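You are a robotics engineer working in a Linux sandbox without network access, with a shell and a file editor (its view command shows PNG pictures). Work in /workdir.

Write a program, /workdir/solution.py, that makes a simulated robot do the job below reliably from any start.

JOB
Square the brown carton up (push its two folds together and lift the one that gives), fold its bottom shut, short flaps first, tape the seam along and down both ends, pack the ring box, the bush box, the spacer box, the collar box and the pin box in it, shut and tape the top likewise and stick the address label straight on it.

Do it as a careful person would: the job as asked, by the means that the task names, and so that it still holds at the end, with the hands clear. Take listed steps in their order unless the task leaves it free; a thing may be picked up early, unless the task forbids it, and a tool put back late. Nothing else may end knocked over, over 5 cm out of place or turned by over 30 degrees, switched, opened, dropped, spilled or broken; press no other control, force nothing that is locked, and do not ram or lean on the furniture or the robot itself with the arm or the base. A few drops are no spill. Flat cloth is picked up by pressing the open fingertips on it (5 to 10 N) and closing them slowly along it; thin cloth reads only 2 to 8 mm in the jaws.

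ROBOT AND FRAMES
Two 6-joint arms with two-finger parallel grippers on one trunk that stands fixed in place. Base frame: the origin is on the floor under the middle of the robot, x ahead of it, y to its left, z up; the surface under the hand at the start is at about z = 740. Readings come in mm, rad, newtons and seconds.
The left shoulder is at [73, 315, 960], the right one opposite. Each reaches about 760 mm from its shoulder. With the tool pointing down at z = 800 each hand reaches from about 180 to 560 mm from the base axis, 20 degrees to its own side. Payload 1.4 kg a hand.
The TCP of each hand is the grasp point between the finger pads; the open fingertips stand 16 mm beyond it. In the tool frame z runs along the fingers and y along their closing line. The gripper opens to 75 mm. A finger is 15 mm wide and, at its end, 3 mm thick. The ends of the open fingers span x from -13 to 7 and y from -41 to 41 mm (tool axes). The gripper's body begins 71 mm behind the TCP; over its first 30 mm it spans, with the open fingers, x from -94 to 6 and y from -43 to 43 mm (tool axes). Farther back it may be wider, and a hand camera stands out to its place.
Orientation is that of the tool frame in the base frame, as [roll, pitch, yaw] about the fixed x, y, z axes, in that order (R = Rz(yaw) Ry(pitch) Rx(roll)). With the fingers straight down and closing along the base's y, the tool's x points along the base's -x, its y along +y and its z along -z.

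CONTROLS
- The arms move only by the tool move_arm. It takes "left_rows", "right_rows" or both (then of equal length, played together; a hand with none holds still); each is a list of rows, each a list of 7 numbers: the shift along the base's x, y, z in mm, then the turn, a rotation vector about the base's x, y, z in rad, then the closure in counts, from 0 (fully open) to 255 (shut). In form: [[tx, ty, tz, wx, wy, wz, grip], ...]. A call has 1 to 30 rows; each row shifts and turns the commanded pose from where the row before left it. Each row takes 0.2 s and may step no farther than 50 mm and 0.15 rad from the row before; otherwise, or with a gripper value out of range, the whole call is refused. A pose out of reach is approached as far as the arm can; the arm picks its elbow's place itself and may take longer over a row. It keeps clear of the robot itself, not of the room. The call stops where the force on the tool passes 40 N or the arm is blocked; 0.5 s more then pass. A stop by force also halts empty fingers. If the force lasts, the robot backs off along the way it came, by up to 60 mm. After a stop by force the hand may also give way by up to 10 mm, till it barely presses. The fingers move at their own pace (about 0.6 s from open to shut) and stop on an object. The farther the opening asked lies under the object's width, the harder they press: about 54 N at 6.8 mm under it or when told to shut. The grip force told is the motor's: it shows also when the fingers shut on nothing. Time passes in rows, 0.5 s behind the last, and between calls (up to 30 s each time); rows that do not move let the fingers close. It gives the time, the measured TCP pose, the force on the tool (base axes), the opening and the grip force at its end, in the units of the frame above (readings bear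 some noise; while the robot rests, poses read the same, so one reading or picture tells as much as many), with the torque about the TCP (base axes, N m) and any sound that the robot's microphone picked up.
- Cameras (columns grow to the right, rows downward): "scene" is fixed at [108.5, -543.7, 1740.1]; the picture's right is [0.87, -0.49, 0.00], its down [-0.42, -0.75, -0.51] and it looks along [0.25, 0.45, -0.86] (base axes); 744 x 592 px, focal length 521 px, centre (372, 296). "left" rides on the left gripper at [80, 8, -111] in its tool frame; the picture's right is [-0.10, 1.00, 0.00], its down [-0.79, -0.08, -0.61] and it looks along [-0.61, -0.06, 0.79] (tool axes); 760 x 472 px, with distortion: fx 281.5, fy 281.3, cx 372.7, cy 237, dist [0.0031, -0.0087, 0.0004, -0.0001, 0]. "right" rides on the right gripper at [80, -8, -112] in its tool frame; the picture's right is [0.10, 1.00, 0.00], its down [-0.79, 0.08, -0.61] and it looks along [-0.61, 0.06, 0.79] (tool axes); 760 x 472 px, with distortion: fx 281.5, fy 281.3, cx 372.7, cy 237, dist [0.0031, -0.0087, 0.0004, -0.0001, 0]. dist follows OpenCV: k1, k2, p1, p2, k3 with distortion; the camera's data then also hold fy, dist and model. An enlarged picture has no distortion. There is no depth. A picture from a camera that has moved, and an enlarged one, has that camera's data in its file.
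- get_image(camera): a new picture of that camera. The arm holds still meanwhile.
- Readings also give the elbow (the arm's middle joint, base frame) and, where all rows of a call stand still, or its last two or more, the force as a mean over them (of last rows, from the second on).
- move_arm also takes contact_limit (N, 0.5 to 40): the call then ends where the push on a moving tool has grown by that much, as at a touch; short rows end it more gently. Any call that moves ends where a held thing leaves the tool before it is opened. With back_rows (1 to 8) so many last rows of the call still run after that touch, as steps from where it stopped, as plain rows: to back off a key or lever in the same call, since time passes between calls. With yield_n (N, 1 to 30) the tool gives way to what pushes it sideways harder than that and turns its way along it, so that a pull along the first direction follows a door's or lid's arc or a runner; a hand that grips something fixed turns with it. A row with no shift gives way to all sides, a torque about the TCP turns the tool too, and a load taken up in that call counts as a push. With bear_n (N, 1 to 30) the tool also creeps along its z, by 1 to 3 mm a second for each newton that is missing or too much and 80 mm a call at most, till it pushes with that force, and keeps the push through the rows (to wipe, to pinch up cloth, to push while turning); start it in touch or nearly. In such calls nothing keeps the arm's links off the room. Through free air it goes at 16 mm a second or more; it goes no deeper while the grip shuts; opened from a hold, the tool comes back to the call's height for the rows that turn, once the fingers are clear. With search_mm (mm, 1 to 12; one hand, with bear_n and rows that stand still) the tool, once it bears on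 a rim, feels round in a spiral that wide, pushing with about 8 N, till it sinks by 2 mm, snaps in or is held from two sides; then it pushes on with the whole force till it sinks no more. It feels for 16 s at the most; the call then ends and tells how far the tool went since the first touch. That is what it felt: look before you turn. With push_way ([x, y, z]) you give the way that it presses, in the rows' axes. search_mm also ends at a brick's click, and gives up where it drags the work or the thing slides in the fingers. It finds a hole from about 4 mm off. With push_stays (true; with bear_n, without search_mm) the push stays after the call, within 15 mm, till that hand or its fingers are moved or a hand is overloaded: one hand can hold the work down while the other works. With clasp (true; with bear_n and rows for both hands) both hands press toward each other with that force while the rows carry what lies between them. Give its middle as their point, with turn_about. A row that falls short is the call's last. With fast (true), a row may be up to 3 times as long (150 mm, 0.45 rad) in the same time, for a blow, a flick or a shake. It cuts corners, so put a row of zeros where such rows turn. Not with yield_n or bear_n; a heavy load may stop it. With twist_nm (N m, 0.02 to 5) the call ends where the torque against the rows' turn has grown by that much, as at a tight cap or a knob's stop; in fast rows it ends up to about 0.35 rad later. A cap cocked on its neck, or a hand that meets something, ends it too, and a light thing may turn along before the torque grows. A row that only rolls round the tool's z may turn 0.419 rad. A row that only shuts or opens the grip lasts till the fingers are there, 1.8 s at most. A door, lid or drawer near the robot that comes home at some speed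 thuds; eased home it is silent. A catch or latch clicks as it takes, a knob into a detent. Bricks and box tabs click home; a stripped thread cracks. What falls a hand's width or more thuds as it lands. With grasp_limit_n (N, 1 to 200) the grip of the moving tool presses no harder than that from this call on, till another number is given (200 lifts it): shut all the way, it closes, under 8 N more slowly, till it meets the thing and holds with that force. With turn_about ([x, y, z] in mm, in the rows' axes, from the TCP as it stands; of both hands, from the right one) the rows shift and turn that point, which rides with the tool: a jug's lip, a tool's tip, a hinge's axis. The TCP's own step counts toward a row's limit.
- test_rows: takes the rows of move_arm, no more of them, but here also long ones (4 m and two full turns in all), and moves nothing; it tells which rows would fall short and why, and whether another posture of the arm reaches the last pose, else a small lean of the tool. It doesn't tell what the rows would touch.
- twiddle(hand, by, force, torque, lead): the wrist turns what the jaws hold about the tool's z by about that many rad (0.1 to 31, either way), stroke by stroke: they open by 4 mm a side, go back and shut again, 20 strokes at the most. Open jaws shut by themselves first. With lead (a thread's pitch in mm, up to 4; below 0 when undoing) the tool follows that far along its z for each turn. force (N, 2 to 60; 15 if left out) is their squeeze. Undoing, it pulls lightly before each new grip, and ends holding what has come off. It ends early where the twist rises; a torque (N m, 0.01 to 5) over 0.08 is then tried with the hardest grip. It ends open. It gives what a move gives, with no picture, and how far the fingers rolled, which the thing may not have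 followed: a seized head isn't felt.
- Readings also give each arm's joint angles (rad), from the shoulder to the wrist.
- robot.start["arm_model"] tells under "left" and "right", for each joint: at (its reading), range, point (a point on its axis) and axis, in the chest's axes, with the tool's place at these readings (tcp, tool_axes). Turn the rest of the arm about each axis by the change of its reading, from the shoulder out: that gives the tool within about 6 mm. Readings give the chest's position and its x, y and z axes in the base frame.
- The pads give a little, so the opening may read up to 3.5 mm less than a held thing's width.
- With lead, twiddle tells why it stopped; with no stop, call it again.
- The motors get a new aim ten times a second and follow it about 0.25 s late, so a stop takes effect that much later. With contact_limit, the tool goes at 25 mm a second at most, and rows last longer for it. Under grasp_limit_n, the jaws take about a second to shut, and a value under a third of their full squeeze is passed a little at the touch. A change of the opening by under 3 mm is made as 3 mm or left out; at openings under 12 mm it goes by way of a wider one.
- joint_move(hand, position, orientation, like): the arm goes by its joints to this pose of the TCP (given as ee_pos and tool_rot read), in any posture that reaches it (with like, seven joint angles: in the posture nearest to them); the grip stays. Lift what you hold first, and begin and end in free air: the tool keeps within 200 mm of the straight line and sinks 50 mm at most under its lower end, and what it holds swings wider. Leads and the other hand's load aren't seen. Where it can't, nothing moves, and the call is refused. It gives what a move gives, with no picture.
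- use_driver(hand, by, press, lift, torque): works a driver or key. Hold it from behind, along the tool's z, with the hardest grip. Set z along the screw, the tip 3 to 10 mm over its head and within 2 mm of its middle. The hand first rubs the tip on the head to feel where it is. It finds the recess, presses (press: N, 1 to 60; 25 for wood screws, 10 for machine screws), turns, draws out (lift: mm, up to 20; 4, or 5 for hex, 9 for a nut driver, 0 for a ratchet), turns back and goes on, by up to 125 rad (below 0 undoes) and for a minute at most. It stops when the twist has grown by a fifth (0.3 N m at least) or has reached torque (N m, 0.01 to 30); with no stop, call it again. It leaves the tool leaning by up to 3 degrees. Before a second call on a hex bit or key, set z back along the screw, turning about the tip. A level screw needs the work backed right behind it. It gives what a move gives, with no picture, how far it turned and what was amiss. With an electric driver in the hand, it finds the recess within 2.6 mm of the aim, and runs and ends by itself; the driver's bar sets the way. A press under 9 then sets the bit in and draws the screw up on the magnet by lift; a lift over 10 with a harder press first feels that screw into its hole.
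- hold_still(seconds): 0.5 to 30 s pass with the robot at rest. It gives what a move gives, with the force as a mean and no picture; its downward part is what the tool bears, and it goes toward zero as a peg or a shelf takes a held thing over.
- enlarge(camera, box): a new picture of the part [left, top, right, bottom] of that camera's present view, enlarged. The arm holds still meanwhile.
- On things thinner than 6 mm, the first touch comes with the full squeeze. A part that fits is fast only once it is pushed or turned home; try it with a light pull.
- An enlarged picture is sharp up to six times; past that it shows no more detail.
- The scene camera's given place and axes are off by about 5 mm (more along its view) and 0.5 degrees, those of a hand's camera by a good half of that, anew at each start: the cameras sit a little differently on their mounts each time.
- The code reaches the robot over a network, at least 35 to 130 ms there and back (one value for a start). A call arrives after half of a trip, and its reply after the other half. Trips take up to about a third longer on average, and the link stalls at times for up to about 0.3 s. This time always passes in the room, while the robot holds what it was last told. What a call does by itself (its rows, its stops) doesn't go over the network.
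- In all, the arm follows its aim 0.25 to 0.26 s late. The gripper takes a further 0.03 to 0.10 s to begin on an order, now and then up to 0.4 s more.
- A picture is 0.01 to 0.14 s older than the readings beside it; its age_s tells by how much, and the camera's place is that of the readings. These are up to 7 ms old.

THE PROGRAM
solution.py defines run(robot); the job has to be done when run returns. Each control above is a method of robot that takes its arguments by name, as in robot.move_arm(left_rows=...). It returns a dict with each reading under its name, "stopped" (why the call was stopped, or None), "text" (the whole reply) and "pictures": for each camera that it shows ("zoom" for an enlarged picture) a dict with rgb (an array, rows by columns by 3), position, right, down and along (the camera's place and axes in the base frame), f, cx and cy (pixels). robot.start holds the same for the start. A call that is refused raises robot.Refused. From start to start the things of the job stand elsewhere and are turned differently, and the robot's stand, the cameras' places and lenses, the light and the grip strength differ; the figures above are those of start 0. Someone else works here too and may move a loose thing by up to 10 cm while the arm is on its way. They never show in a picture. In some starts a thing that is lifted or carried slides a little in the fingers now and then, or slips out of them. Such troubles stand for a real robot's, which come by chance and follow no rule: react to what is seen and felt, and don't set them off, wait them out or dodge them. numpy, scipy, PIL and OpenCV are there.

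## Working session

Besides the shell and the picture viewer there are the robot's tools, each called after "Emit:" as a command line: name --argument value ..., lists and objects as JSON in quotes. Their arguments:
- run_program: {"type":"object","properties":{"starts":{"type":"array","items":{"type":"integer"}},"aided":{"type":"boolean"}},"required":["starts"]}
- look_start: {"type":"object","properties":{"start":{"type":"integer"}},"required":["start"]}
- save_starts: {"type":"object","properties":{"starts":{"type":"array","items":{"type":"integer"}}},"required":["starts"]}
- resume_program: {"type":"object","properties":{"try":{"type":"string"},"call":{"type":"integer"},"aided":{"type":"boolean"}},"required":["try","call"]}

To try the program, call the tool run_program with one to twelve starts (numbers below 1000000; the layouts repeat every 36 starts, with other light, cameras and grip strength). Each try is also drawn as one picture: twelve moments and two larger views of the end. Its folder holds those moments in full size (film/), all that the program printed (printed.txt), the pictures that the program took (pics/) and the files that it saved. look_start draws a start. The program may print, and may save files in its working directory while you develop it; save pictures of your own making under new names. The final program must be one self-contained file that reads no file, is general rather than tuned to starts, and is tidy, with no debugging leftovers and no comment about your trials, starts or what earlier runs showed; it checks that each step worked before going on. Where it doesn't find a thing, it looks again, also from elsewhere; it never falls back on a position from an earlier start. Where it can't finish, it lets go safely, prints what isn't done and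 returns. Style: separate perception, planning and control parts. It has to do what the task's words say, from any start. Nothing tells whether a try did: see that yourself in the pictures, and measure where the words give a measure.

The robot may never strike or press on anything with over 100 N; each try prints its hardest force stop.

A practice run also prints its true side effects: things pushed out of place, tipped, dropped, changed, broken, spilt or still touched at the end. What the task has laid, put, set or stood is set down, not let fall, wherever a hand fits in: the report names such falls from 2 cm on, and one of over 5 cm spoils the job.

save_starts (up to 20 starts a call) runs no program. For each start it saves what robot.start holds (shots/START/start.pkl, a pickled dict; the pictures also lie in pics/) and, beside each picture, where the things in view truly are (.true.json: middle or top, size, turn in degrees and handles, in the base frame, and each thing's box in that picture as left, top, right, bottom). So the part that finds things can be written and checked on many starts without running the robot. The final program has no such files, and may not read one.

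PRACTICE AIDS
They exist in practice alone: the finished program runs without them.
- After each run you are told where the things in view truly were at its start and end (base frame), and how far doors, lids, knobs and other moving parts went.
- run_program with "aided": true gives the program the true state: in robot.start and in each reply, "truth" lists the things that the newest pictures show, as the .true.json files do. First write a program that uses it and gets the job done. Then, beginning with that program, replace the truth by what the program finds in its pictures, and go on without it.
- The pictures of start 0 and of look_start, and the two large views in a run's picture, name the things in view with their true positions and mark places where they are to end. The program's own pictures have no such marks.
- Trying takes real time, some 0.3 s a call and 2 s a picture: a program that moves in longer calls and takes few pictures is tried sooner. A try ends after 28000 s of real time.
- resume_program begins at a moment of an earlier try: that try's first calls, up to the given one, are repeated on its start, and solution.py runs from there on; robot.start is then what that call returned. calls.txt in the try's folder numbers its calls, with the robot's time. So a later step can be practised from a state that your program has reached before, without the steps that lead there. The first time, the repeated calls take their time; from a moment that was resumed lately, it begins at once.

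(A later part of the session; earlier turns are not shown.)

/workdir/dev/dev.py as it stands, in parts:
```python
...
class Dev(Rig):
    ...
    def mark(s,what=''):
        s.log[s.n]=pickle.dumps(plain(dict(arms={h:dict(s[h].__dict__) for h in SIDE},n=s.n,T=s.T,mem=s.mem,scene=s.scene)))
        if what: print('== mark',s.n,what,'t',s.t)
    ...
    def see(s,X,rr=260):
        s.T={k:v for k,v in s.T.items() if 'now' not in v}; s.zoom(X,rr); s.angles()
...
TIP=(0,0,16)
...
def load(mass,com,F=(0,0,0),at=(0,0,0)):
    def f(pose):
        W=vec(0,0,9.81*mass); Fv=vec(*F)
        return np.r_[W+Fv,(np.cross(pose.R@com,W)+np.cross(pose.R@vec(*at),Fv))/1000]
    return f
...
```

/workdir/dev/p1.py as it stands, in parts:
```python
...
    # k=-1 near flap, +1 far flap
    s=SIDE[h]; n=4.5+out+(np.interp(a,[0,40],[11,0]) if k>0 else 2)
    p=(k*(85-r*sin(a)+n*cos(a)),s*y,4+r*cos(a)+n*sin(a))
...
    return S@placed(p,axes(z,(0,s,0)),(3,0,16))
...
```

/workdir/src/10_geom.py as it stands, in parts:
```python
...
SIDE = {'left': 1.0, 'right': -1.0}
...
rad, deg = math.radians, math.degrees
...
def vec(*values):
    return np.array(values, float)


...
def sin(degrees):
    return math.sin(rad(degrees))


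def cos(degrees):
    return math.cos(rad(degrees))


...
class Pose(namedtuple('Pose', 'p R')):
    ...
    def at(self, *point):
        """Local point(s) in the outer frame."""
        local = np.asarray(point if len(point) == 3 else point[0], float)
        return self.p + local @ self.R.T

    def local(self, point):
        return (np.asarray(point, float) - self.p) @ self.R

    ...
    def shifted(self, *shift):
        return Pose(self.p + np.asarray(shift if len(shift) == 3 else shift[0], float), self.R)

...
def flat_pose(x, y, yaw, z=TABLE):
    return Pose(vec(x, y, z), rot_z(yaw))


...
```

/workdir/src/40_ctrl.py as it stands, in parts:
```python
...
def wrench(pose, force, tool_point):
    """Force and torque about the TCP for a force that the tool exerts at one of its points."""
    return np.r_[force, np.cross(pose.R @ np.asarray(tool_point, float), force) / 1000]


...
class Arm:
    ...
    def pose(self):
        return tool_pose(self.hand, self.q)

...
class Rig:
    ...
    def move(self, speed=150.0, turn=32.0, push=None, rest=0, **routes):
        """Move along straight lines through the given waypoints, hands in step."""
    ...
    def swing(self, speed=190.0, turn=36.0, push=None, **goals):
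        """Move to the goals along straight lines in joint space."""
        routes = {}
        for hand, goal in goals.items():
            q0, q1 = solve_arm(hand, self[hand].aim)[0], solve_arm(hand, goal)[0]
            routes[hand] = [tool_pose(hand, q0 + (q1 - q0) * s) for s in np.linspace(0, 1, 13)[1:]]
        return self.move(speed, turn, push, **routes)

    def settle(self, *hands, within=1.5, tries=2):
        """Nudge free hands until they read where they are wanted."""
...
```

```bash
cd /workdir; cat src/40_ctrl.py; cat dev/dev.py; cat dev/p1.py; cat dev/build.py
```

```text
# =============================================================================
# Control: soft arms with friction
# =============================================================================

JOINT_READINGS = [0, 1, 3, 4, 5, 6]
JOINT_STIFFNESS = vec(80, 80, 80, 10, 10, 10)             # N m per rad
JOINT_DRAG = vec(0.33, 0.27, 0.35, 0.50, 0.72, 0.75)      # degrees that friction holds a joint back ...
DRAG_BY_LOAD = vec(0.09, 0.095, 0.09, 0.33, 0.33, 0.33)   # ... and more for each N m that it bears
JOINT_SAG = vec(0.05, -0.08, -0.28, 0.1, 0, 0)
LINK_WEIGHTS = ((11.8, (0, 0, 132)), (9.8, (130, 0, 50)), (4.4, (70, 0, 40)), (3.9, (30, 0, 0)), (7.4, (-40, 0, -80)))
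ROW_TIME, ROW_SHIFT, ROW_TURN, CALL_ROWS = 0.2, 48.0, 8.3, 30
OPEN, SHUT, FULL_GAP = 0, 255, 75.0


def closure(gap):
    return int(round(np.clip(SHUT * (1 - gap / FULL_GAP), OPEN, SHUT)))


def wrench(pose, force, tool_point):
    """Force and torque about the TCP for a force that the tool exerts at one of its points."""
    return np.r_[force, np.cross(pose.R @ np.asarray(tool_point, float), force) / 1000]


def weight_torques(hand, q):
    """What the arm's own weight asks of the shoulder, elbow and wrist."""
    links = arm_links(hand, q)
    way = links[0].R[:, 0] * cos(q[1]) + links[0].R[:, 2] * sin(q[1])
    torques = np.zeros(6)
    for j in range(3):
        torques[j + 1] = -sum(weight * (link.at(middle) - links[j].p) @ way
                              for link, (weight, middle) in list(zip(links, LINK_WEIGHTS))[j:]) / 1000
    return torques


class Arm:
    """One arm's state: where it is wanted, what was sent and what it reads."""

    def __init__(self, hand, reply):
        self.hand = hand
        self.offset = np.zeros(6)       # true joint angles less the read ones
        self.lead = np.zeros(6)         # added to the command to overcome friction
        self.torque = np.zeros(6)       # what the joints are asked to exert on the world
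        self.load = None                # weight and its middle (tool frame) of what is carried
        self.grip = OPEN
        self.take(reply)
        self.forget_command()

    def take(self, reply):
        self.read = np.degrees(np.array(reply[self.hand + '_joint angles'])[JOINT_READINGS])
        self.opening = float(reply[self.hand + '_finger_gap'])
        self.force = np.array(reply[self.hand + '_force'], float)

    def forget_command(self):
        """Take the arm's present place as its command, as after a stop."""
        self.lead, self.torque = np.zeros(6), np.zeros(6)
        self.aim = self.pose
        self.sent = tool_pose(self.hand, self.read)

    @property
    def q(self):
        return self.read + self.offset

    @property
    def pose(self):
        return tool_pose(self.hand, self.q)

    @property
    def miss(self):
        """Joint angles still missing to the aim."""
        return solve_arm(self.hand, self.aim)[0] - self.q

    def drag(self, q):
        return JOINT_DRAG + DRAG_BY_LOAD * np.abs(weight_torques(self.hand, q) + self.torque)

    def command(self, q):
        q = q - self.offset + JOINT_SAG + self.lead + np.degrees(self.torque / JOINT_STIFFNESS)
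        return tool_pose(self.hand, np.clip(q, LIMITS[:, 0] + 0.3, LIMITS[:, 1] - 0.3))

    def commands(self, path, push):
        """Poses to send so that the tool truly follows path while exerting push(pose)."""
        before = solve_arm(self.hand, self.aim)[0]
        before -= np.clip(self.miss, -0.6, 0.6)
        torque, out = self.torque, []
        for i, pose in enumerate(path):
            q = solve_arm(self.hand, pose)[0]
            asked = push(pose) if push else np.zeros(6)
            if self.load:
                asked = asked + wrench(pose, self.load[0] * UP, self.load[1])
            share = min(1.0, (i + 1) / min(3, len(path)))
            self.torque = torque + share * (jacobian(self.hand, q).T @ asked - torque)
            drag = 0.95 * self.drag(q)
            self.lead = np.clip(self.lead + 5 * (q - before), -drag, drag)
            out.append(self.command(q))
            before = q
        self.aim = path[-1]
        return out

    def nudges(self):
        """Poses to send that ease each joint up to its aim."""
        q, miss = solve_arm(self.hand, self.aim)[0], self.miss
        drag, way = self.drag(q), np.sign(miss)
        short = way * self.lead > 0.7 * drag
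        lead = np.where(short, self.lead + 0.9 * miss, 0.85 * drag * way)
        lead = np.clip(np.where(np.abs(miss) > 0.15, lead, self.lead), -3.5, 3.5)
        start, out = self.lead, []
        for share in (0.55, 0.8, 0.93, 1.0):
            self.lead = start + share * (lead - start)
            out.append(self.command(q))
        return out


def timed(routes, speed, turn_speed):
    """Sample the hands' routes (equally many waypoints each) once a row, easing in and out."""
    count = len(next(iter(routes.values())))
    spans = []
    for i in range(count - 1):
        gaps = [route[i].gap(route[i + 1]) for route in routes.values()]
        spans.append(max(1e-6, max(max(d / speed, a / turn_speed) for d, a in gaps)))
    marks = np.r_[0, np.cumsum(spans)]
    rows = int(math.ceil(marks[-1] / ROW_TIME + 1.2))
    weights = np.ones(rows)
    weights[0], weights[-1] = 0.6, 0.3
    if rows > 3:
        weights[-2] = 0.7
    places = np.interp(np.cumsum(weights) / weights.sum() * marks[-1], marks, np.arange(count))
    paths = {}
    for hand, route in routes.items():
        index = np.minimum(places.astype(int), count - 2)
        paths[hand] = [route[i].toward(route[i + 1], s - i) for i, s in zip(index, places)]
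    return paths


class Rig:
    """Both arms and the cameras."""

    def __init__(self, robot):
        self.robot = robot
        self.arms = {hand: Arm(hand, robot.start) for hand in SIDE}
        self.stopped, self.text = None, ''

    def __getitem__(self, hand):
        return self.arms[hand]

    def call(self, name, **arguments):
        reply = getattr(self.robot, name)(**arguments)
        if 'left_joint angles' in reply:
            for arm in self.arms.values():
                arm.take(reply)
        self.text = reply.get('text') or ''
        self.stopped = reply.get('stopped') or ('out of reach' if 'out of reach' in self.text else None)
        return reply

    def send(self, commands, **options):
        """Play the commanded poses; too long steps are split. False if the robot stopped early."""
        rows = {hand: [] for hand in commands}
        for step in zip(*commands.values()):
            gaps = [self[hand].sent.gap(pose) for hand, pose in zip(commands, step)]
            parts = max(1, int(math.ceil(max(max(d / ROW_SHIFT, a / ROW_TURN) for d, a in gaps))))
            for hand, pose in zip(commands, step):
                arm = self[hand]
                row = np.r_[pose.p - arm.sent.p, to_rotvec(pose.R @ arm.sent.R.T)] / parts
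                rows[hand] += [[float(v) for v in row] + [int(arm.grip)]] * parts
                arm.sent = pose
        total = len(next(iter(rows.values())))
        for first in range(0, total, CALL_ROWS):
            self.call('move_arm', **{hand + '_rows': part[first:first + CALL_ROWS] for hand, part in rows.items()},
                      **options)
            if self.stopped:
                for hand in commands:
                    self[hand].forget_command()
                return False
        return True

    def move(self, speed=150.0, turn=32.0, push=None, rest=0, **routes):
        """Move along straight lines through the given waypoints, hands in step."""
        routes = {hand: [route] if isinstance(route, Pose) else list(route) for hand, route in routes.items()}
        longest = max(len(route) for route in routes.values())
        routes = {hand: [self[hand].aim] + route + route[-1:] * (longest - len(route))
                  for hand, route in routes.items()}
        paths = timed(routes, speed, turn)
        return self.send({hand: self[hand].commands(path + path[-1:] * rest, (push or {}).get(hand))
                          for hand, path in paths.items()})

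    def swing(self, speed=190.0, turn=36.0, push=None, **goals):
        """Move to the goals along straight lines in joint space."""
        routes = {}
        for hand, goal in goals.items():
            q0, q1 = solve_arm(hand, self[hand].aim)[0], solve_arm(hand, goal)[0]
            routes[hand] = [tool_pose(hand, q0 + (q1 - q0) * s) for s in np.linspace(0, 1, 13)[1:]]
        return self.move(speed, turn, push, **routes)

    def settle(self, *hands, within=1.5, tries=2):
        """Nudge free hands until they read where they are wanted."""
        for _ in range(tries):
            gaps = {hand: self[hand].aim.gap(self[hand].pose) for hand in hands}
            commands = {hand: self[hand].nudges() for hand, (distance, angle) in gaps.items()
                        if distance > within or angle > within / 2}
            if not commands or not self.send(commands):
                break

    def jaws(self, rows=1, limit=None, **gaps):
        """Set the openings (mm) while the arms stand still."""
        for hand, gap in gaps.items():
            self[hand].grip = closure(gap)
        options = {} if limit is None else {'grasp_limit_n': limit}
        return self.send({hand: [self[hand].sent] * rows for hand in gaps}, **options)

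    def home_command(self, hand, goal):
        """Go by the joints to goal, which makes the robot's command known exactly."""
        arm = self[hand]
        q = solve_arm(hand, goal)[0] - arm.offset
        sent = tool_pose(hand, q)
        self.call('joint_move', hand=hand, position=[float(v) for v in sent.p],
                  orientation=[float(v) for v in Rotation.from_matrix(sent.R).as_euler('xyz')],
                  like=[float(v) for v in np.radians(np.insert(q, 2, 0.0))])
        arm.forget_command()
        if not self.stopped:
            arm.aim, arm.sent, arm.lead = goal, sent, np.zeros(6)


# ---------------- dev only
import pickle, base64, os, sys
np.set_printoptions(precision=1, suppress=True, linewidth=200)
KNOWN={6:([0.14,0.95,-0.28,-0.25,-0.52,-1.55],[-0.34,0.66,0.22,-0.6,0,-3.18]),13:([0.49,0.29,-0.11,1.12,0.37,1.68],[-0.87,0,0.13,1.19,-1.94,-1.8])}
def plain(o):
    if isinstance(o,Pose): return ('POSE',o.p,o.R)
    if isinstance(o,dict): return {k:plain(v) for k,v in o.items()}
    if isinstance(o,list): return [plain(v) for v in o]
    return o
def unplain(o):
    if isinstance(o,tuple) and len(o)==3 and isinstance(o[0],str) and o[0]=='POSE': return Pose(o[1],o[2])
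    if isinstance(o,dict): return {k:unplain(v) for k,v in o.items()}
    if isinstance(o,list): return [unplain(v) for v in o]
    return o
class Dev(Rig):
    def __init__(s,robot,start=None,say=True):
        Rig.__init__(s,robot); s.n=0; s.T={}; s.log={}; s.mem={}; s.say=say; s.t=0; s.calls=[]
        s.scene={k:v for k,v in (robot.start.get('pictures') or {}).get('scene',{}).items() if k!='rgb'}
        if RESUME:
            st=unplain(pickle.loads(base64.b64decode(RESUME)))
            for h in SIDE:
                s[h].__dict__.update(st['arms'][h])
            s.n=st['n']; s.T=st['T']; s.mem=st['mem']; s.scene=st['scene']
        elif start in KNOWN:
            for h,o in zip(SIDE,KNOWN[start]): s[h].offset=vec(*o); s[h].forget_command()
        for t in robot.start.get('truth') or []: s.T[t['name']]=t
    def call(s,name,**a):
        r=Rig.call(s,name,**a); s.n+=1; s.t=r.get('time_s',s.t)
        for t in r.get('truth') or []: s.T[t['name']]=t
        s.calls.append((s.n,name,{k:v for k,v in r.items() if k!='pictures'}))
        for l in s.text.split('\n'):
            if 'out of reach' in l or 'sound' in l.lower() or 'heard' in l or 'microphone' in l: print('  !!',s.n,l[:200])
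        if r.get('stopped'): print('  !! stopped',s.n,r['stopped'])
        return r
    def mark(s,what=''):
        s.log[s.n]=pickle.dumps(plain(dict(arms={h:dict(s[h].__dict__) for h in SIDE},n=s.n,T=s.T,mem=s.mem,scene=s.scene)))
        if what: print('== mark',s.n,what,'t',s.t)
    def save(s): s.mark(); pickle.dump((s.log,s.calls),open('log.pkl','wb'))
    def send(s,commands,**o):
        ok=Rig.send(s,commands,**o); s.mark()
        if s.say:
            for h in commands:
                a=s[h]; print(s.n,h[0].upper(),a.pose.p,'e',a.pose.p-a.aim.p,'dq',-a.miss,'g%.0f'%a.opening)
        return ok
    def move(s,speed=150.0,turn=32.0,push=None,rest=0,**routes):
        for h,r in routes.items():
            for p in ([r] if isinstance(r,Pose) else r):
                q,m=solve_arm(h,p)
                if m<1: print('  !! reach',h,p.p,q,round(m,1)); break
        return Rig.move(s,speed,turn,push,rest,**routes)
    def shot(s,cam='scene'):
        r=s.call('get_image',camera=cam)['pictures'][cam]; s.mark(); return r
    def zoom(s,X,rr):
        p=s.scene; d=np.array(X,float)-p['position']; z=d@p['along']; u=p['cx']+p['f']*(d@p['right'])/z; v=p['cy']+p['f']*(d@p['down'])/z; h=rr*p['f']/z
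        W,H=744,592
        r=s.call('enlarge',camera='scene',box=[int(max(0,u-h*W/H)),int(max(0,v-h)),int(min(W,u+h*W/H)),int(min(H,v+h))])['pictures']['zoom']; s.mark(); return r
    def see(s,X,rr=260):
        s.T={k:v for k,v in s.T.items() if 'now' not in v}; s.zoom(X,rr); s.angles()
    def angles(s):
        c=s.T.get('brown carton',{})
        short=lambda k: ''.join(w[0] for w in k.split()[2:4])
        print('   #%d'%s.n,' '.join('%s=%.0f'%(short(k),t['now']) for k,t in sorted(s.T.items(),key=lambda a:a[0].split()[3:4]+a[0].split()[2:3]) if 'now' in t),c.get('centre'),c.get('size'),c.get('yaw'),c.get('tilt'))
def guarded(f):
    def run(robot):
        import traceback
        g=Dev(robot,START)
        try: f(g)
        except Exception: traceback.print_exc(file=sys.stdout)
        g.save()
    return run
def tipzoom(g,h,w=110): 
    g.call('enlarge',camera=h,box=[372-w,200-int(w*.62),372+w,200+int(w*.62)]); g.mark()
def force(*F): return lambda pose: np.r_[vec(*F),0,0,0]
def carton(g):
    t=g.T['brown carton']; return flat_pose(t['centre'][0],t['centre'][1],t['yaw']+90)
TIP=(0,0,16)
def gun_pose(g):
    t=g.T['red tape gun']; return flat_pose(*t['centre'][:2],t['yaw'],t['centre'][2])@Pose(vec(-93,-17.5,0),np.eye(3))
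def solids(g):
    S={}
    for k,t in g.T.items():
        if k.endswith('box'): S[k]=Block(flat_pose(*t['centre'][:2],t['yaw'],t['centre'][2]),vec(*t['size'])/2)
    if 'red tape gun' in g.T:
        G=gun_pose(g); S['roll']=Drum(Pose(G.at(131,26,0),G.R),54,29); S['handle']=block(G,(-60,-10,-18),(65,10,18)); S['head']=block(G,(180,-45,-29),(247,0,29))
    if 'address label' in g.T:
        t=g.T['address label']; S['feeder']=block(flat_pose(*t['centre'][:2],t['yaw']+90),(-57,-60,0),(90,60,76))
    S['plate']=BASE_PLATE
    return S
def check(g,h,pose,gap,name=''):
    P=arm_points(h,pose,gap); bad={k:round(clearance(P,[s])) for k,s in solids(g).items() if clearance(P,[s])<8}
    if bad or P[:,2].min()<TABLE-10: print('  ?? near',name,h,bad,'zmin %.0f'%P[:,2].min())
def opened(g): return max([abs(t['now']-(180 if 'back' in k else 0)) for k,t in g.T.items() if 'wall' in k] or [0])
ROLLER=vec(235,-33,0)
def grasp(s,flip): return Pose(vec(s,0,0),rot_z(180*flip)@DOWN)
def load(mass,com,F=(0,0,0),at=(0,0,0)):
    def f(pose):
        W=vec(0,0,9.81*mass); Fv=vec(*F)
        return np.r_[W+Fv,(np.cross(pose.R@com,W)+np.cross(pose.R@vec(*at),Fv))/1000]
    return f
def showgun(g):
    t=g.T['red tape gun']; print('   gun',{k:v for k,v in t.items() if k not in('box','name','size')},[k for k in g.T if 'tape' in k and k!='red tape gun'])
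def gun_at(S,u,z,th):
    gx=vec(-sin(th),0,-cos(th)); gy=vec(-cos(th),0,sin(th)); R=np.column_stack([gx,gy,np.cross(gx,gy)])
    return S@placed((u,0,z),R,ROLLER)
def look_pose(at,frm,h='left',roll=0):
    # tool pose whose camera sits at frm and sees `at` above the fingertips in the picture
    d=unit(vec(*at)-vec(*frm)); R=axes(d,-UP if abs(d[2])<0.95 else vec(-1,0,0))@rot_z(roll)@rot_y(17)
    return placed(frm,R,(80,0,-111))
GUN_W=4.0; GUN_COM=vec(100,15,0)
def hold_gun(g,Gp): g['right'].load=(GUN_W,Gp.inverse().at(GUN_COM)) if Gp else None
def pick_gun(g,G,Gp):
    P=G@Gp; g.jaws(right=50); g.swing(right=P.shifted(0,0,110)); g.move(80,right=P.shifted(0,0,25)); g.settle('right'); g.move(50,right=P); g.settle('right'); g.jaws(3,right=0); hold_gun(g,Gp)
    g.move(80,right=P.shifted(0,0,110))
def put_gun(g,G,Gp):
    P=G@Gp; g.swing(right=P.shifted(0,0,110)); g.move(70,right=P.shifted(0,0,-1)); hold_gun(g,None); g.move(right=P); g.jaws(3,right=50); g.move(right=P.shifted(0,0,130))
def body(g):
    # centre of the walls from the truth of opposite walls
    T=g.T; a,b=vec(*T['brown carton']['centre']),vec(*T['brown carton back wall']['centre']); return (a+b)/2
def clasp(h,C,x,z,out=0,p0=25,beta=30):
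    s=SIDE[h]; m=vec(cos(p0),0,-sin(p0))
    return C@placed((x,s*(124+out),z),axes(cos(beta)*vec(0,-s,0)+sin(beta)*m,-m),(5,0,16))
def tip_over(g,C,goal,x,z,half0,half1,gap=70):
    # C: level frame at the walls' centre; goal: level frame at the centre afterwards
    g.jaws(left=gap,right=gap)
    both=lambda C,out=0:{h:clasp(h,C,x,z,out) for h in SIDE}
    for h in SIDE: check(g,h,both(C,30)[h],gap)
    g.swing(**both(C.shifted(0,0,70),50)); g.move(**both(C,30)); g.move(60,**both(C,6)); g.settle(*SIDE)
    sq={h:(lambda pose,s=s:wrench(pose,C.R@vec(0,-9*s,0.6),(5,0,16))) for h,s in SIDE.items()}
    g.move(30,push=sq,rest=2,**both(C,-1)); g.see(C.p)
    path=[]
    for a in np.linspace(0,90,10):
        F=C.toward(goal,a/90); low=max(half0*cos(a)+half1*sin(a),0)
        path.append(Pose(vec(*F.p[:2],TABLE+low+14),F.R@rot_y(a)))
    g.move(90,25,push=sq,**{h:[both(F)[h] for F in path] for h in SIDE}); g.see(C.p)
    E=Pose(goal.p,goal.R@rot_y(90))
    g.move(30,push=sq,**both(E)); g.see(C.p)
    g.move(30,rest=1,**both(E,2)); g.move(80,**both(E,35)); g.see(C.p)
    g.move(**both(E.shifted(0,0,60),70))
def margin(h,poses): return min(solve_arm(h,p)[1] for p in poses)
def short_tip(h,S,a,out=0):
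    # S: level frame at the height of the short flaps' hinges
    s=SIDE[h]; t=np.interp(a,[0,110,172],[55,42,2]); n=4.5+out; r=np.interp(a,[0,90,120,160],[62,54,54,62])
    p=(0,s*(120-r*sin(a)+n*cos(a)),r*cos(a)+n*sin(a))
    R=rot_y(-np.interp(a,[0,100],[18,0]))@axes((0,-s*sin(t),-cos(t)),(0,s,0))
    return S@placed(p,R,(np.interp(a,[0,90,150],[-6,3,6]),0,16))
def flap_push(S,s,full=2.8):
    def f(pose):
        p=S.local(pose.at(TIP)); a=deg(math.atan2(120-s*p[1],p[2]))
        return wrench(pose,S.R@vec(0,-s*cos(a),-sin(a))*full*np.clip(a/60,0,1),TIP)
    return f
def fold_shorts(g,S,tops=(150,)):
    both=lambda a,**k:{h:short_tip(h,S,a,**k) for h in SIDE}
    push={h:flap_push(S,s) for h,s in SIDE.items()}
    g.jaws(left=0,right=0); g.swing(**both(0,out=35)); g.move(60,**both(0,out=6)); g.settle(*SIDE)
    a0=0
    for top in tops:
        g.move(70,push=push,**{h:[both(a)[h] for a in np.linspace(a0,top,12)] for h in SIDE}); g.see(S.p,200); a0=75
        g.move(70,**{h:[both(a)[h] for a in np.linspace(top,a0,8)] for h in SIDE}); g.see(S.p,200)
    g.move(70,**{h:both(a0)[h].shifted(0,SIDE[h]*70,50) for h in SIDE}); g.see(S.p,200)
def long_tip(h,S,k,a,r=68,out=0,y=16):
    # k=-1 near flap, +1 far flap
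    s=SIDE[h]; n=4.5+out+(np.interp(a,[0,40],[11,0]) if k>0 else 2)
    p=(k*(85-r*sin(a)+n*cos(a)),s*y,4+r*cos(a)+n*sin(a))
    lean=np.interp(a,[0,90],[25,0]) if k<0 else np.interp(a,[0,40],[12,0])*-1
    z=rot_y(k*lean)@vec(0,-s*sin(50),-cos(50))
    return S@placed(p,axes(z,(0,s,0)),(3,0,16))
def fold_longs(g,S,ks,top=92):
    both=lambda a,**k:{h:long_tip(h,S,ks[h],a,**k) for h in SIDE}
    g.swing(**{h:p.shifted(0,SIDE[h]*30,60) for h,p in both(0,out=25).items()}); g.move(80,**both(0,out=15)); g.settle(*SIDE)
    for a0,a1 in ((0,45),(45,top)):
        g.move(70,**{h:[both(a)[h] for a in np.linspace(a0,a1,5)] for h in SIDE}); g.see(S.p,200)
    g.move(70,**{h:[both(a)[h] for a in np.linspace(top,20,6)]+[both(20)[h].shifted(0,SIDE[h]*90,50)] for h in SIDE}); g.see(S.p,200)
import sys,glob,pickle,base64
# build.py exp.py start [run call]
exp=sys.argv[1]; start=int(sys.argv[2]); res=''
if len(sys.argv)>3:
    d=glob.glob('/workdir/runs/%s*'%sys.argv[3]); d=[x for x in d if x.endswith('start%d'%start)] or d
    log,_=pickle.load(open(d[0]+'/log.pkl','rb')); res=base64.b64encode(log[int(sys.argv[4])]).decode(); print(d[0])
src=''.join(open(f).read() for f in sorted(glob.glob('/workdir/src/*.py')))
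src+='\nSTART=%d\nRESUME=%r\n'%(start,res)+open('/workdir/dev/dev.py').read()
for e in exp.split(','): src+=open('/workdir/dev/%s.py'%e).read()
open('/workdir/solution.py','w').write(src); compile(src,'solution.py','exec')
```

View /workdir/start0/pics/000_scene.png

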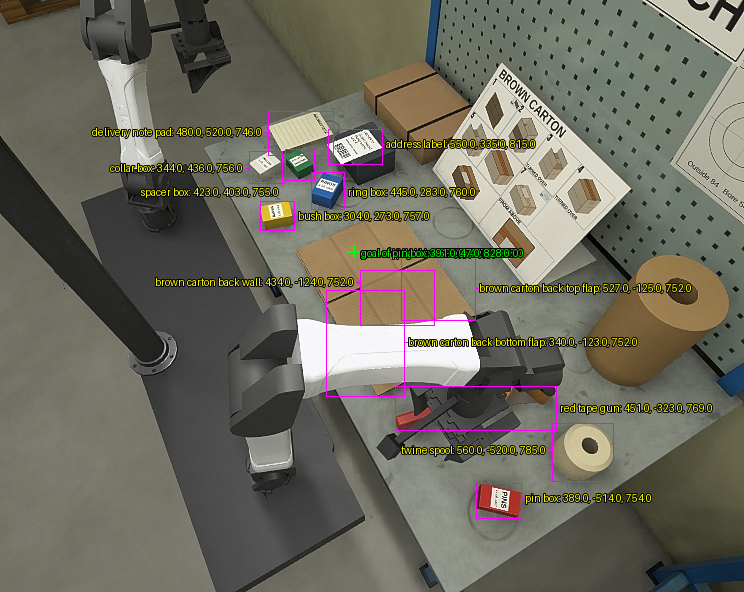

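```bash
cd /workdir; cat dev/e28.py; cat dev/e27.py; cat dev/e20.py; cat dev/mont.py dev/lib.py; ls runs; tail -30 runs/028_start6/printed.txt; python3 -c "
import json
d=json.load(open('shots/6/pics/000_scene.true.json')) if False else None
"; ls shots/6 shots/6/pics
```

```text
@guarded
def run(g):
    g.say=False
    S=flat_pose(413,10,0,923)
    both=lambda a,**k:{h:short_tip(h,S,a,**k) for h in SIDE}
    push={h:flap_push(S,s,5) for h,s in SIDE.items()}
    g.move(**both(70))
    g.move(70,push=push,**{h:[both(a)[h] for a in np.linspace(70,177,12)] for h in SIDE}); g.see(S.p,200)
    g.move(70,**{h:[both(a)[h] for a in np.linspace(177,75,8)]+[both(75)[h].shifted(0,SIDE[h]*70,50)] for h in SIDE}); g.see(S.p,200); g.mark('deep')
    # reopen the left flap with the right hand; the left hand is kept away
    g.move(left=g['left'].aim.shifted(0,130,0))
    def P(a,n=-8,r=70): return S@placed((0,120-r*sin(a)+n*cos(a),r*cos(a)+n*sin(a)),rot_y(-15)@axes((0,sin(50),-cos(50)),(0,-1,0)),TIP)
    g.move(right=[P(100,-12,105).shifted(0,-20,60),P(100,-12,105)]); g.move(50,right=P(100,-14,76))
    for a in (45,):
        g.move(60,right=[P(b,-6,74) for b in np.linspace(100,0,8)]); g.see(S.p,200)
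        g.move(60,right=g['right'].aim.shifted(0,-40,60)); g.see(S.p,200)
@guarded
def run(g):
    S=flat_pose(411,4,0.5,923)
    fold_shorts(g,S,(140,152,164)); g.mark('shorts')
    fold_longs(g,flat_pose(413,5,0,923),{'left':1,'right':-1}); g.mark('longs')
@guarded
def run(g):
    K=carton(g)
    def L(y,z,lean): return K@placed((-30,y,z),rot_x(-lean)@rot_y(10)@DOWN,(0,-3,16))
    def R(y,z,lean): return K@placed((0,y,z),rot_x(lean)@rot_z(-90)@DOWN,(6,0,16))
    def at(th,back=0): return R(-121-170*cos(th)-back,170*sin(th)-10,8)
    g.move(left=L(124,0,50)); g.see(K.at(0,-40,60))
    g.move(50,right=[at(t) for t in np.linspace(90,115,6)]); g.see(K.at(0,-40,60)); print(g['right'].force)
    g.move(50,right=[at(t) for t in np.linspace(115,135,6)]); g.see(K.at(0,-40,60)); print(g['right'].force)
    a=g['right'].aim
    g.move(50,right=[a.shifted(0,-30,25),a.shifted(0,-60,60)]); g.see(K.at(0,-40,60))
    g.move(50,right=[a.shifted(0,-120,90)]); g.see(K.at(0,-40,60))
    g.call('hold_still',seconds=3); g.see(K.at(0,-80,60))
    a=g['left'].aim
    g.move(100,left=[a.shifted(0,25,15),a.shifted(0,65,100)]); g.see(K.at(0,-80,60))
    g.call('hold_still',seconds=10); g.see(K.at(0,-80,60))
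import sys,glob,os
from PIL import Image,ImageDraw
def mont(fs,out,cols=3,w=None):
    ims=[Image.open(f).convert('RGB') for f in fs]
    w=w or 760
    ims=[im.resize((w,int(im.height*w/im.width)),Image.LANCZOS) if im.width!=w else im for im in ims]
    rows=[ims[i:i+cols] for i in range(0,len(ims),cols)]
    H=[max(i.height for i in r) for r in rows]
    W=Image.new('RGB',(cols*w,sum(H))); y=0;k=0
    for r,h in zip(rows,H):
        for i,im in enumerate(r):
            ImageDraw.Draw(im).text((4,2),os.path.basename(fs[k]),fill=(255,255,0)); k+=1
            W.paste(im,(i*w,y))
        y+=h
    W.save(out)
if __name__=='__main__':
    # mont.py run pattern cols w
    run=sys.argv[1]
    d=sorted(glob.glob('/workdir/runs/*'),key=os.path.getmtime)[-1] if run=='-' else glob.glob(f'/workdir/runs/{run}*')[0]
    fs=[]
    for pat in sys.argv[2].split(','): fs+=sorted(glob.glob(f'{d}/pics/{pat}.png'))
    fs=[f for f in fs if '/000_' not in f] or fs
    mont(fs,'/workdir/view/m.png',int(sys.argv[3]) if len(sys.argv)>3 else 3,int(sys.argv[4]) if len(sys.argv)>4 else 660)
    print(d,len(fs))
import glob
for _f in sorted(glob.glob('/workdir/src/*.py')): exec(compile(open(_f).read(),_f,'exec'))
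START=None;RESUME=''
exec(open('/workdir/dev/dev.py').read())
003_start11
003_start6
003_start9
004_start3
005_start24
005_start26
005_start6
006_start13
006_start6
007_start9
008_start11
009_start11
010_start6
011_start6
012_start6
013_start6
014_start6
015_start6
016_start6
017_start6
018_start6
019_start6
020_start6
021_start6
022_start6
023_start6
024_start1
024_start2
024_start6
025_start6
026_start6
027_start6
028_start6
   #110 bb=-1 fb=-2 lb=172 rb=172 lt=1 rt=-0 bw=92 lw=88 rw=88 [326.0, 15.0, 876.0] [240.0, 101.0, 4.0] -90.0 90
   #112 bb=-1 fb=-2 lb=100 rb=100 lt=1 rt=-0 bw=92 lw=88 rw=88 [326.0, 15.0, 876.0] [240.0, 101.0, 4.0] -90.0 90
== mark 112 deep t 160.6
  !! reach left [ 412.   288.2 1003.8] [ -12.8   19.7   80.7   88.4   44.4 -108.5] -0.4
   #117 bb=-1 fb=-1 lb=98 rb=98 ft=1 lt=1 bw=92 lw=88 rw=88 [326.0, 36.0, 876.0] [240.0, 101.0, 4.0] -90.0 90
   #119 bb=-1 fb=-1 lb=98 rb=98 ft=1 lt=1 bw=92 lw=88 rw=88 [326.0, 36.0, 876.0] [240.0, 101.0, 4.0] -90.0 90
shots/6:
pics
start.pkl

shots/6/pics:
000_left.json
000_left.png
000_left.true.json
000_right.json
000_right.png
000_right.true.json
000_scene.json
000_scene.png
000_scene.true.json
```

```bash
cd /workdir; cat > dev/e29.py <<'E'
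@guarded
def run(g):
    g.say=False
    S=flat_pose(413,13,0,923); ks={'left':1,'right':-1}
    both=lambda a,**k:{h:long_tip(h,S,ks[h],a,**k) for h in SIDE}
    g.move(**{h:g[h].aim.shifted(0,SIDE[h]*20,0) for h in SIDE})
    g.swing(**{h:p.shifted(0,SIDE[h]*30,60) for h,p in both(0,out=25).items()}); g.move(80,**both(0,out=15)); g.settle(*SIDE); g.see(S.p,200)
    for a0,a1 in ((0,45),(45,80),(80,93)):
        g.move(70,**{h:[both(a)[h] for a in np.linspace(a0,a1,5)] for h in SIDE}); g.see(S.p,200)
        for h in SIDE: print(h,g[h].pose.p-g[h].aim.p,g[h].force)
    g.mark('longs down')
E
python3 dev/build.py p1,e29 6 028 112
```

```text
/workdir/runs/028_start6
```

Emit:
resume_program --try "028_start6" --call 112 --aided true

```text
start 6: the program ran to its end; ended at 173 s after 12 calls; force stops 0; side effects: order carton back bottom is still touched; order carton front bottom is still touched; picture: runs/029_start6/film.png
truly, at the start (base frame, mm): brown carton middle [502.0, 14.0, 742.0], turned -88.0 degrees; ring box middle [533.0, 234.0, 760.0], turned -174.0 degrees; brown carton inside top [457.0, 13.0, 828.0], turned -88.0 degrees; bush box middle [364.0, 417.0, 757.0], turned -82.0 degrees; spacer box middle [357.0, 302.0, 755.0], turned 174.0 degrees; collar box middle [513.0, 358.0, 756.0], turned 44.0 degrees; pin box middle [321.0, -524.0, 754.0], turned 103.0 degrees; address label middle [632.0, 310.0, 815.0], turned -103.0 degrees; red tape gun middle [484.0, -373.0, 769.0], turned -3.0 degrees; brown carton right bottom flap middle [417.0, -193.0, 745.0], turned to -0.0 degrees (shut 90.0, open 0.0); brown carton back bottom flap middle [412.0, -158.0, 752.0], turned to 0.0 degrees (shut 90.0, open 0.0); delivery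 note pad middle [530.0, 470.0, 746.0], turned -93.0 degrees; twine spool middle [610.0, -570.0, 785.0], turned -90.0 degrees; brown carton back wall middle [506.0, -156.0, 752.0], turned to 178.0 degrees (shut 90.0, open 0.0); brown carton right top flap middle [597.0, -188.0, 745.0], turned to -0.0 degrees (shut 90.0, open 0.0)
truly, at the end (base frame, mm): brown carton middle [328.0, 15.0, 876.0], turned -89.0 degrees; ring box middle [533.0, 234.0, 760.0], turned -174.0 degrees; brown carton inside top [415.0, 17.0, 921.0], turned -89.0 degrees; bush box middle [364.0, 417.0, 757.0], turned -82.0 degrees; spacer box middle [357.0, 302.0, 755.0], turned 174.0 degrees; collar box middle [513.0, 358.0, 756.0], turned 44.0 degrees; pin box middle [321.0, -524.0, 754.0], turned 103.0 degrees; address label middle [632.0, 310.0, 815.0], turned -103.0 degrees; brown carton front bottom flap middle [368.0, 16.0, 945.0], turned to 65.3 degrees (shut 90.0, open 0.0); brown carton back bottom flap middle [475.0, 12.0, 961.0], turned to 38.6 degrees (shut 90.0, open 0.0); brown carton right bottom flap middle [418.0, -66.0, 916.0], turned to 99.4 degrees (shut 90.0, open 0.0); brown carton left bottom flap middle [412.0, 93.0, 916.0], turned to 99.5 degrees (shut 90.0, open 0.0); brown carton back wall middle [502.0, 12.0, 876.0], turned to 92.3 degrees (shut 90.0, open 0.0); brown carton right wall middle [418.0, -108.0, 876.0], turned to 87.7 degrees (shut 90.0, open 0.0); brown carton left wall middle [413.0, 135.0, 876.0], turned to 87.7 degrees (shut 90.0, open 0.0); brown carton front top flap middle [329.0, 15.0, 783.0], turned to 0.4 degrees (shut 90.0, open 0.0)
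truly, parts that move: brown carton right bottom flap turns from 90 (shut) to 0 (open) degrees: -0 at the start, -0 to 172 on the way, 99.4 at the end; brown carton back bottom flap turns from 90 (shut) to 0 (open) degrees: 0 at the start, -1.4 to 38.6 on the way, 38.6 at the end; brown carton back wall turns from 90 (shut) to 0 (open) degrees: 178 at the start, 92.3 to 178 on the way, 92.3 at the end; brown carton right top flap turns from 90 (shut) to 0 (open) degrees: -0 at the start, -0 to -0 on the way, -0 at the end; brown carton left bottom flap turns from 90 (shut) to 0 (open) degrees: 82 at the start, 82 to 172 on the way, 99.5 at the end; brown carton left wall turns from 90 (shut) to 0 (open) degrees: 87.7 at the start, 87.7 to 87.7 on the way, 87.7 at the end; brown carton right wall turns from 90 (shut) to 0 (open) degrees: 87.7 at the start, 87.7 to 87.7 on the way, 87.7 at the end; brown carton front bottom flap turns from 90 (shut) to 0 (open) degrees: -1.5 at the start, -1.5 to 65.3 on the way, 65.3 at the end
   #118 bb=-1 fb=-2 lb=100 rb=100 ft=1 bw=92 lw=88 rw=88 [326.0, 15.0, 876.0] [240.0, 101.0, 4.0] -90.0 90
   #120 bb=16 fb=14 lb=100 rb=100 ft=0 bw=92 lw=88 rw=88 [328.0, 15.0, 876.0] [240.0, 101.0, 4.0] -89.0 90
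left [32.4  5.3 13.8] [12.9  0.4  4.2]
right [-23.7   6.5   4.8] [-11.   -3.1   1.1]
   #122 bb=33 fb=47 lb=100 rb=100 ft=-2 bw=92 lw=88 rw=88 [331.0, 15.0, 876.0] [240.0, 101.0, 4.0] -89.0 90
left [37.5  0.3 35. ] [9.3 0.6 7.2]
right [-17.2   9.   18.1] [-11.   -2.5   2.3]
   #124 bb=39 fb=65 lb=100 rb=99 ft=0 bw=92 lw=88 rw=88 [328.0, 15.0, 876.0] [240.0, 101.0, 4.0] -89.0 90
left [37.8 -4.4 37.3] [4.1 2.3 9.1]
right [-10.6  11.8  19.5] [-3.8 -1.   5.8]
== mark 124 longs down t 173.2
```

```bash
cd /workdir; python3 dev/mont.py - '*zoom' 2 700
```

```text
/workdir/runs/029_start6 5
```

View /workdir/view/m.png

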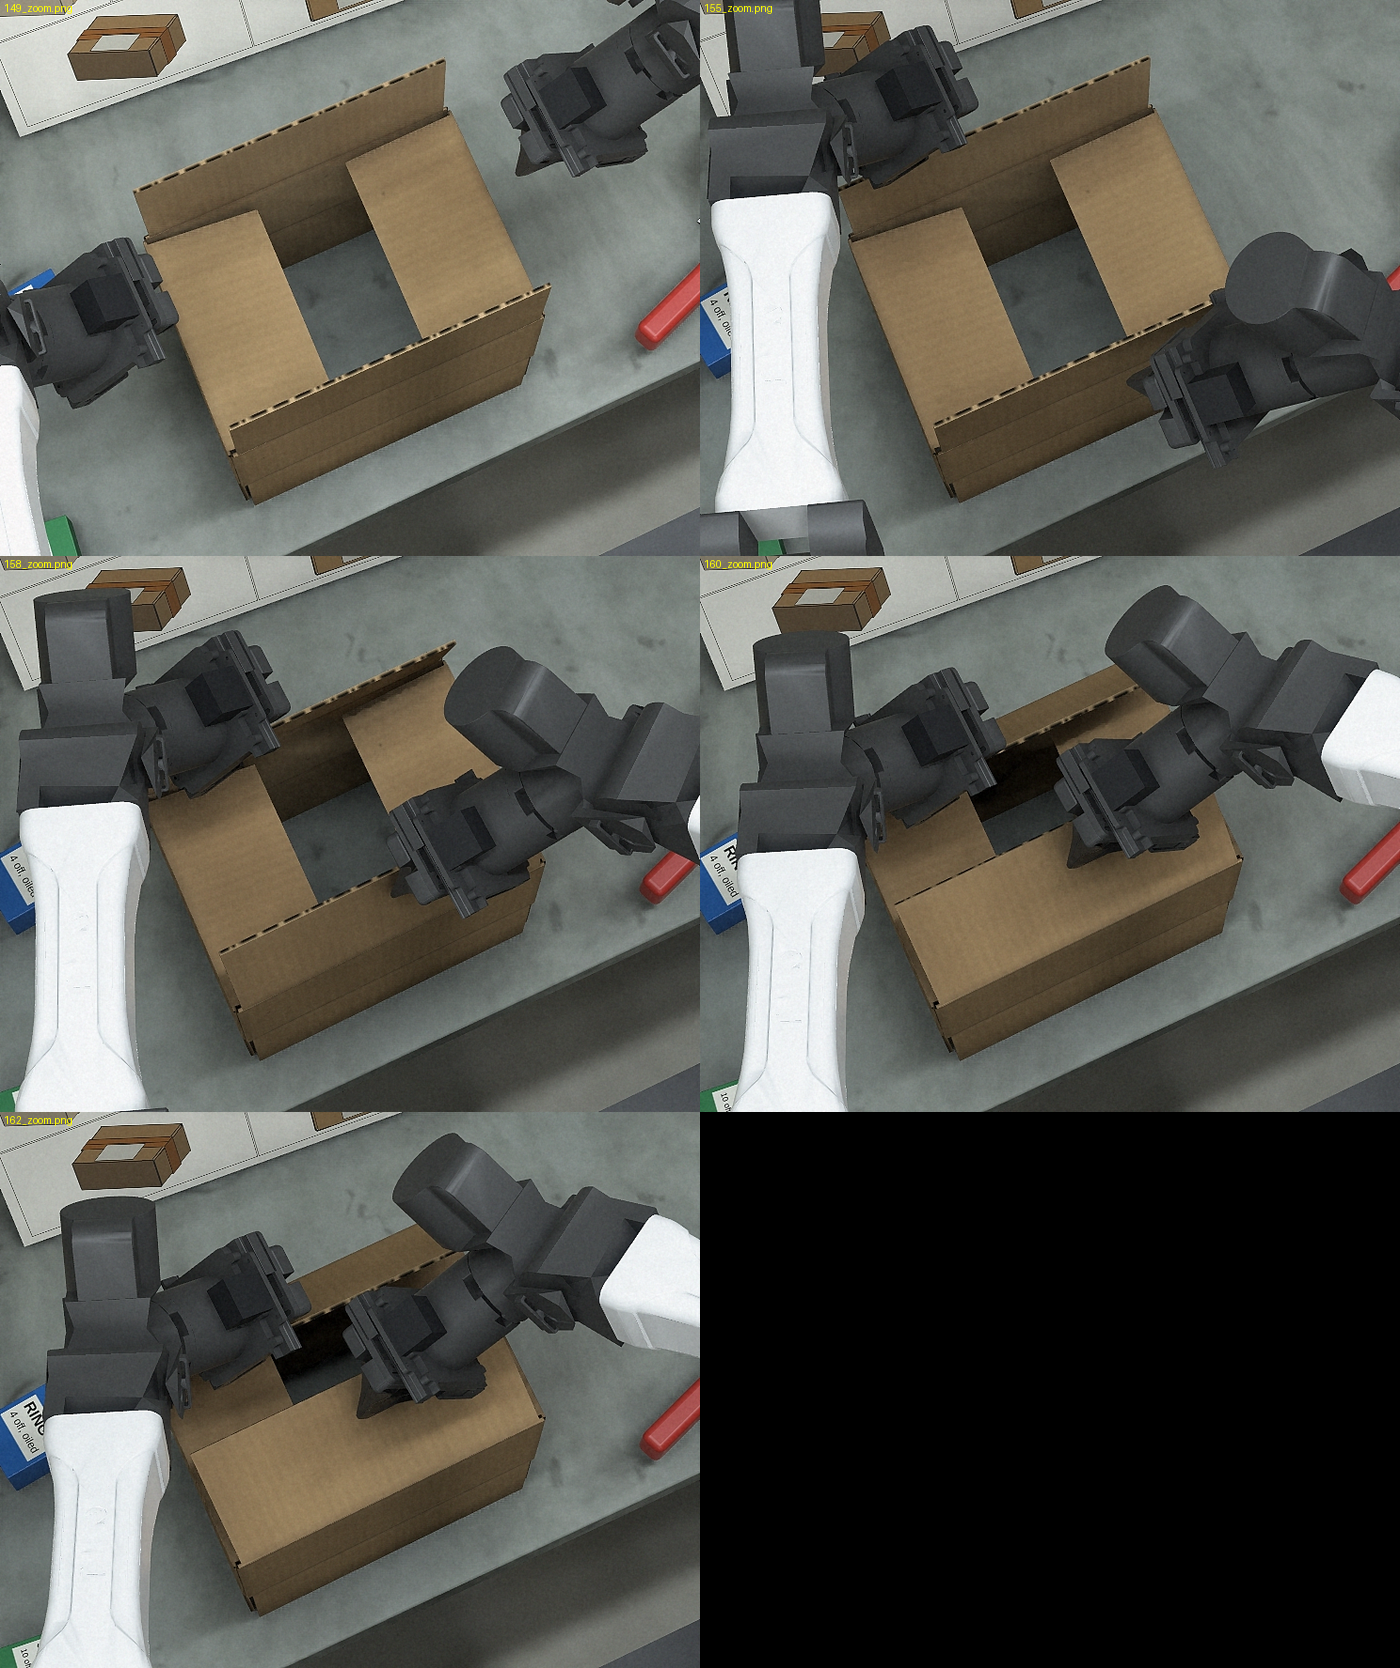

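```bash
cd /workdir; cat >> dev/p1.py <<'E'
def long_push(S,k,full=4.5):
    def f(pose):
        p=S.local(pose.at(TIP)); a=deg(math.atan2(85-k*p[0],p[2]-4))-4
        return wrench(pose,S.R@vec(-k*cos(a),0,-sin(a))*full*np.clip((a+5)/25,0,1),TIP)
    return f
E
cat > dev/e29.py <<'E'
@guarded
def run(g):
    g.say=False
    S=flat_pose(413,13,0,923); ks={'left':1,'right':-1}
    both=lambda a,**k:{h:long_tip(h,S,ks[h],a,**k) for h in SIDE}
    push={h:long_push(S,ks[h],5) for h in SIDE}
    for a0,a1 in ((0,30),(30,55),(55,80),(80,93)):
        g.move(70,push=push,**{h:[both(a)[h] for a in np.linspace(a0,a1,5)] for h in SIDE}); g.see(S.p,200)
        for h in SIDE: print(h,g[h].pose.p-g[h].aim.p,g[h].force,g[h].miss)
    g.mark('longs down')
E
python3 dev/build.py p1,e29 6 029 118
```

```text
/workdir/runs/029_start6
```

Emit:
resume_program --try "029_start6" --call 118 --aided true

```text
start 6: the program ran to its end; ended at 174 s after 8 calls; force stops 0; side effects: order carton back bottom is still touched; order carton front bottom is still touched; picture: runs/030_start6/film.png
truly, at the start (base frame, mm): brown carton middle [502.0, 14.0, 742.0], turned -88.0 degrees; ring box middle [533.0, 234.0, 760.0], turned -174.0 degrees; brown carton inside top [457.0, 13.0, 828.0], turned -88.0 degrees; bush box middle [364.0, 417.0, 757.0], turned -82.0 degrees; spacer box middle [357.0, 302.0, 755.0], turned 174.0 degrees; collar box middle [513.0, 358.0, 756.0], turned 44.0 degrees; pin box middle [321.0, -524.0, 754.0], turned 103.0 degrees; address label middle [632.0, 310.0, 815.0], turned -103.0 degrees; red tape gun middle [484.0, -373.0, 769.0], turned -3.0 degrees; brown carton right bottom flap middle [417.0, -193.0, 745.0], turned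 to -0.0 degrees (shut 90.0, open 0.0); brown carton back bottom flap middle [412.0, -158.0, 752.0], turned to 0.0 degrees (shut 90.0, open 0.0); delivery note pad middle [530.0, 470.0, 746.0], turned -93.0 degrees; twine spool middle [610.0, -570.0, 785.0], turned -90.0 degrees; brown carton back wall middle [506.0, -156.0, 752.0], turned to 178.0 degrees (shut 90.0, open 0.0); brown carton right top flap middle [597.0, -188.0, 745.0], turned to -0.0 degrees (shut 90.0, open 0.0)
truly, at the end (base frame, mm): brown carton middle [331.0, 13.0, 876.0], turned -88.0 degrees; ring box middle [533.0, 234.0, 760.0], turned -174.0 degrees; brown carton inside top [417.0, 15.0, 921.0], turned -88.0 degrees; bush box middle [364.0, 417.0, 757.0], turned -82.0 degrees; spacer box middle [357.0, 302.0, 755.0], turned 174.0 degrees; collar box middle [513.0, 358.0, 756.0], turned 44.0 degrees; pin box middle [321.0, -524.0, 754.0], turned 103.0 degrees; address label middle [632.0, 310.0, 815.0], turned -103.0 degrees; brown carton front bottom flap middle [373.0, 14.0, 931.0], turned to 84.3 degrees (shut 90.0, open 0.0); brown carton back bottom flap middle [461.0, 10.0, 927.0], turned to 90.5 degrees (shut 90.0, open 0.0); brown carton left bottom flap middle [413.0, 91.0, 916.0], turned to 99.5 degrees (shut 90.0, open 0.0); brown carton right bottom flap middle [421.0, -67.0, 916.0], turned to 99.7 degrees (shut 90.0, open 0.0); brown carton back wall middle [504.0, 11.0, 876.0], turned to 92.3 degrees (shut 90.0, open 0.0); brown carton left wall middle [414.0, 134.0, 876.0], turned to 87.7 degrees (shut 90.0, open 0.0); brown carton right wall middle [421.0, -110.0, 876.0], turned to 87.7 degrees (shut 90.0, open 0.0); brown carton front top flap middle [331.0, 13.0, 783.0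], turned to 0.3 degrees (shut 90.0, open 0.0)
truly, parts that move: brown carton right bottom flap turns from 90 (shut) to 0 (open) degrees: -0 at the start, -0 to 99.7 on the way, 99.7 at the end; brown carton back bottom flap turns from 90 (shut) to 0 (open) degrees: 0 at the start, -1.4 to 90.5 on the way, 90.5 at the end; brown carton back wall turns from 90 (shut) to 0 (open) degrees: 178 at the start, 92.3 to 178 on the way, 92.3 at the end; brown carton right top flap turns from 90 (shut) to 0 (open) degrees: -0 at the start, -0 to -0 on the way, -0 at the end; brown carton left bottom flap turns from 90 (shut) to 0 (open) degrees: 99.5 at the start, 99.5 to 99.5 on the way, 99.5 at the end; brown carton right wall turns from 90 (shut) to 0 (open) degrees: 87.7 at the start, 87.7 to 87.7 on the way, 87.7 at the end; brown carton left wall turns from 90 (shut) to 0 (open) degrees: 87.7 at the start, 87.7 to 87.7 on the way, 87.7 at the end; brown carton front bottom flap turns from 90 (shut) to 0 (open) degrees: -1.5 at the start, -1.5 to 84.3 on the way, 84.3 at the end
   #120 bb=22 fb=17 lb=100 rb=100 ft=1 bw=92 lw=88 rw=88 [330.0, 13.0, 876.0] [240.0, 101.0, 4.0] -88.0 90
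left [ 7.2  3.8 -0.1] [14.5 -0.2  4.1] [ 0.7  0.4 -1.1  2.3 -0.3 -0.1]
right [-2.4 -1.   2.3] [-11.7  -2.9  -1.7] [-0.1  0.5  0.1 -0.8  0.1  0. ]
   #122 bb=52 fb=44 lb=100 rb=100 bt=1 bw=92 lw=88 rw=88 [330.0, 13.0, 876.0] [240.0, 101.0, 4.0] -88.0 90
left [ 4.4  2.9 -0.8] [10.2 -0.3  5.5] [ 0.5  0.  -0.3  0.9 -0.1 -0.3]
right [ 0.9 -0.6  4. ] [-10.4  -1.9   1.5] [ 0.2  0.7 -0.3  0.5  0.   0.1]
   #124 bb=83 fb=71 lb=100 rb=100 lt=1 bw=92 lw=88 rw=88 [330.0, 13.0, 876.0] [240.0, 101.0, 4.0] -88.0 90
left [-4.9  3.6 -6.1] [ 7.1 -1.   5.4] [ 0.3 -0.3 -0.5 -0.9  0.2 -0.7]
right [1.7 0.8 2.1] [-9.5 -1.4  1.7] [0.  0.1 0.2 0.2 0.1 0.2]
   #126 bb=90 fb=84 lb=100 rb=100 ft=0 bw=92 lw=88 rw=88 [331.0, 13.0, 876.0] [240.0, 101.0, 4.0] -88.0 90
left [-1.4  0.9 -1.9] [ 5.2 -0.4  7.6] [ 0.3 -0.1 -0.4  0.1  0.6 -0.3]
right [0.3 1.  3. ] [-0.7  0.5  8.3] [-0.1  0.2  0.3 -0.1 -0.1 -0.1]
== mark 126 longs down t 174.4
```

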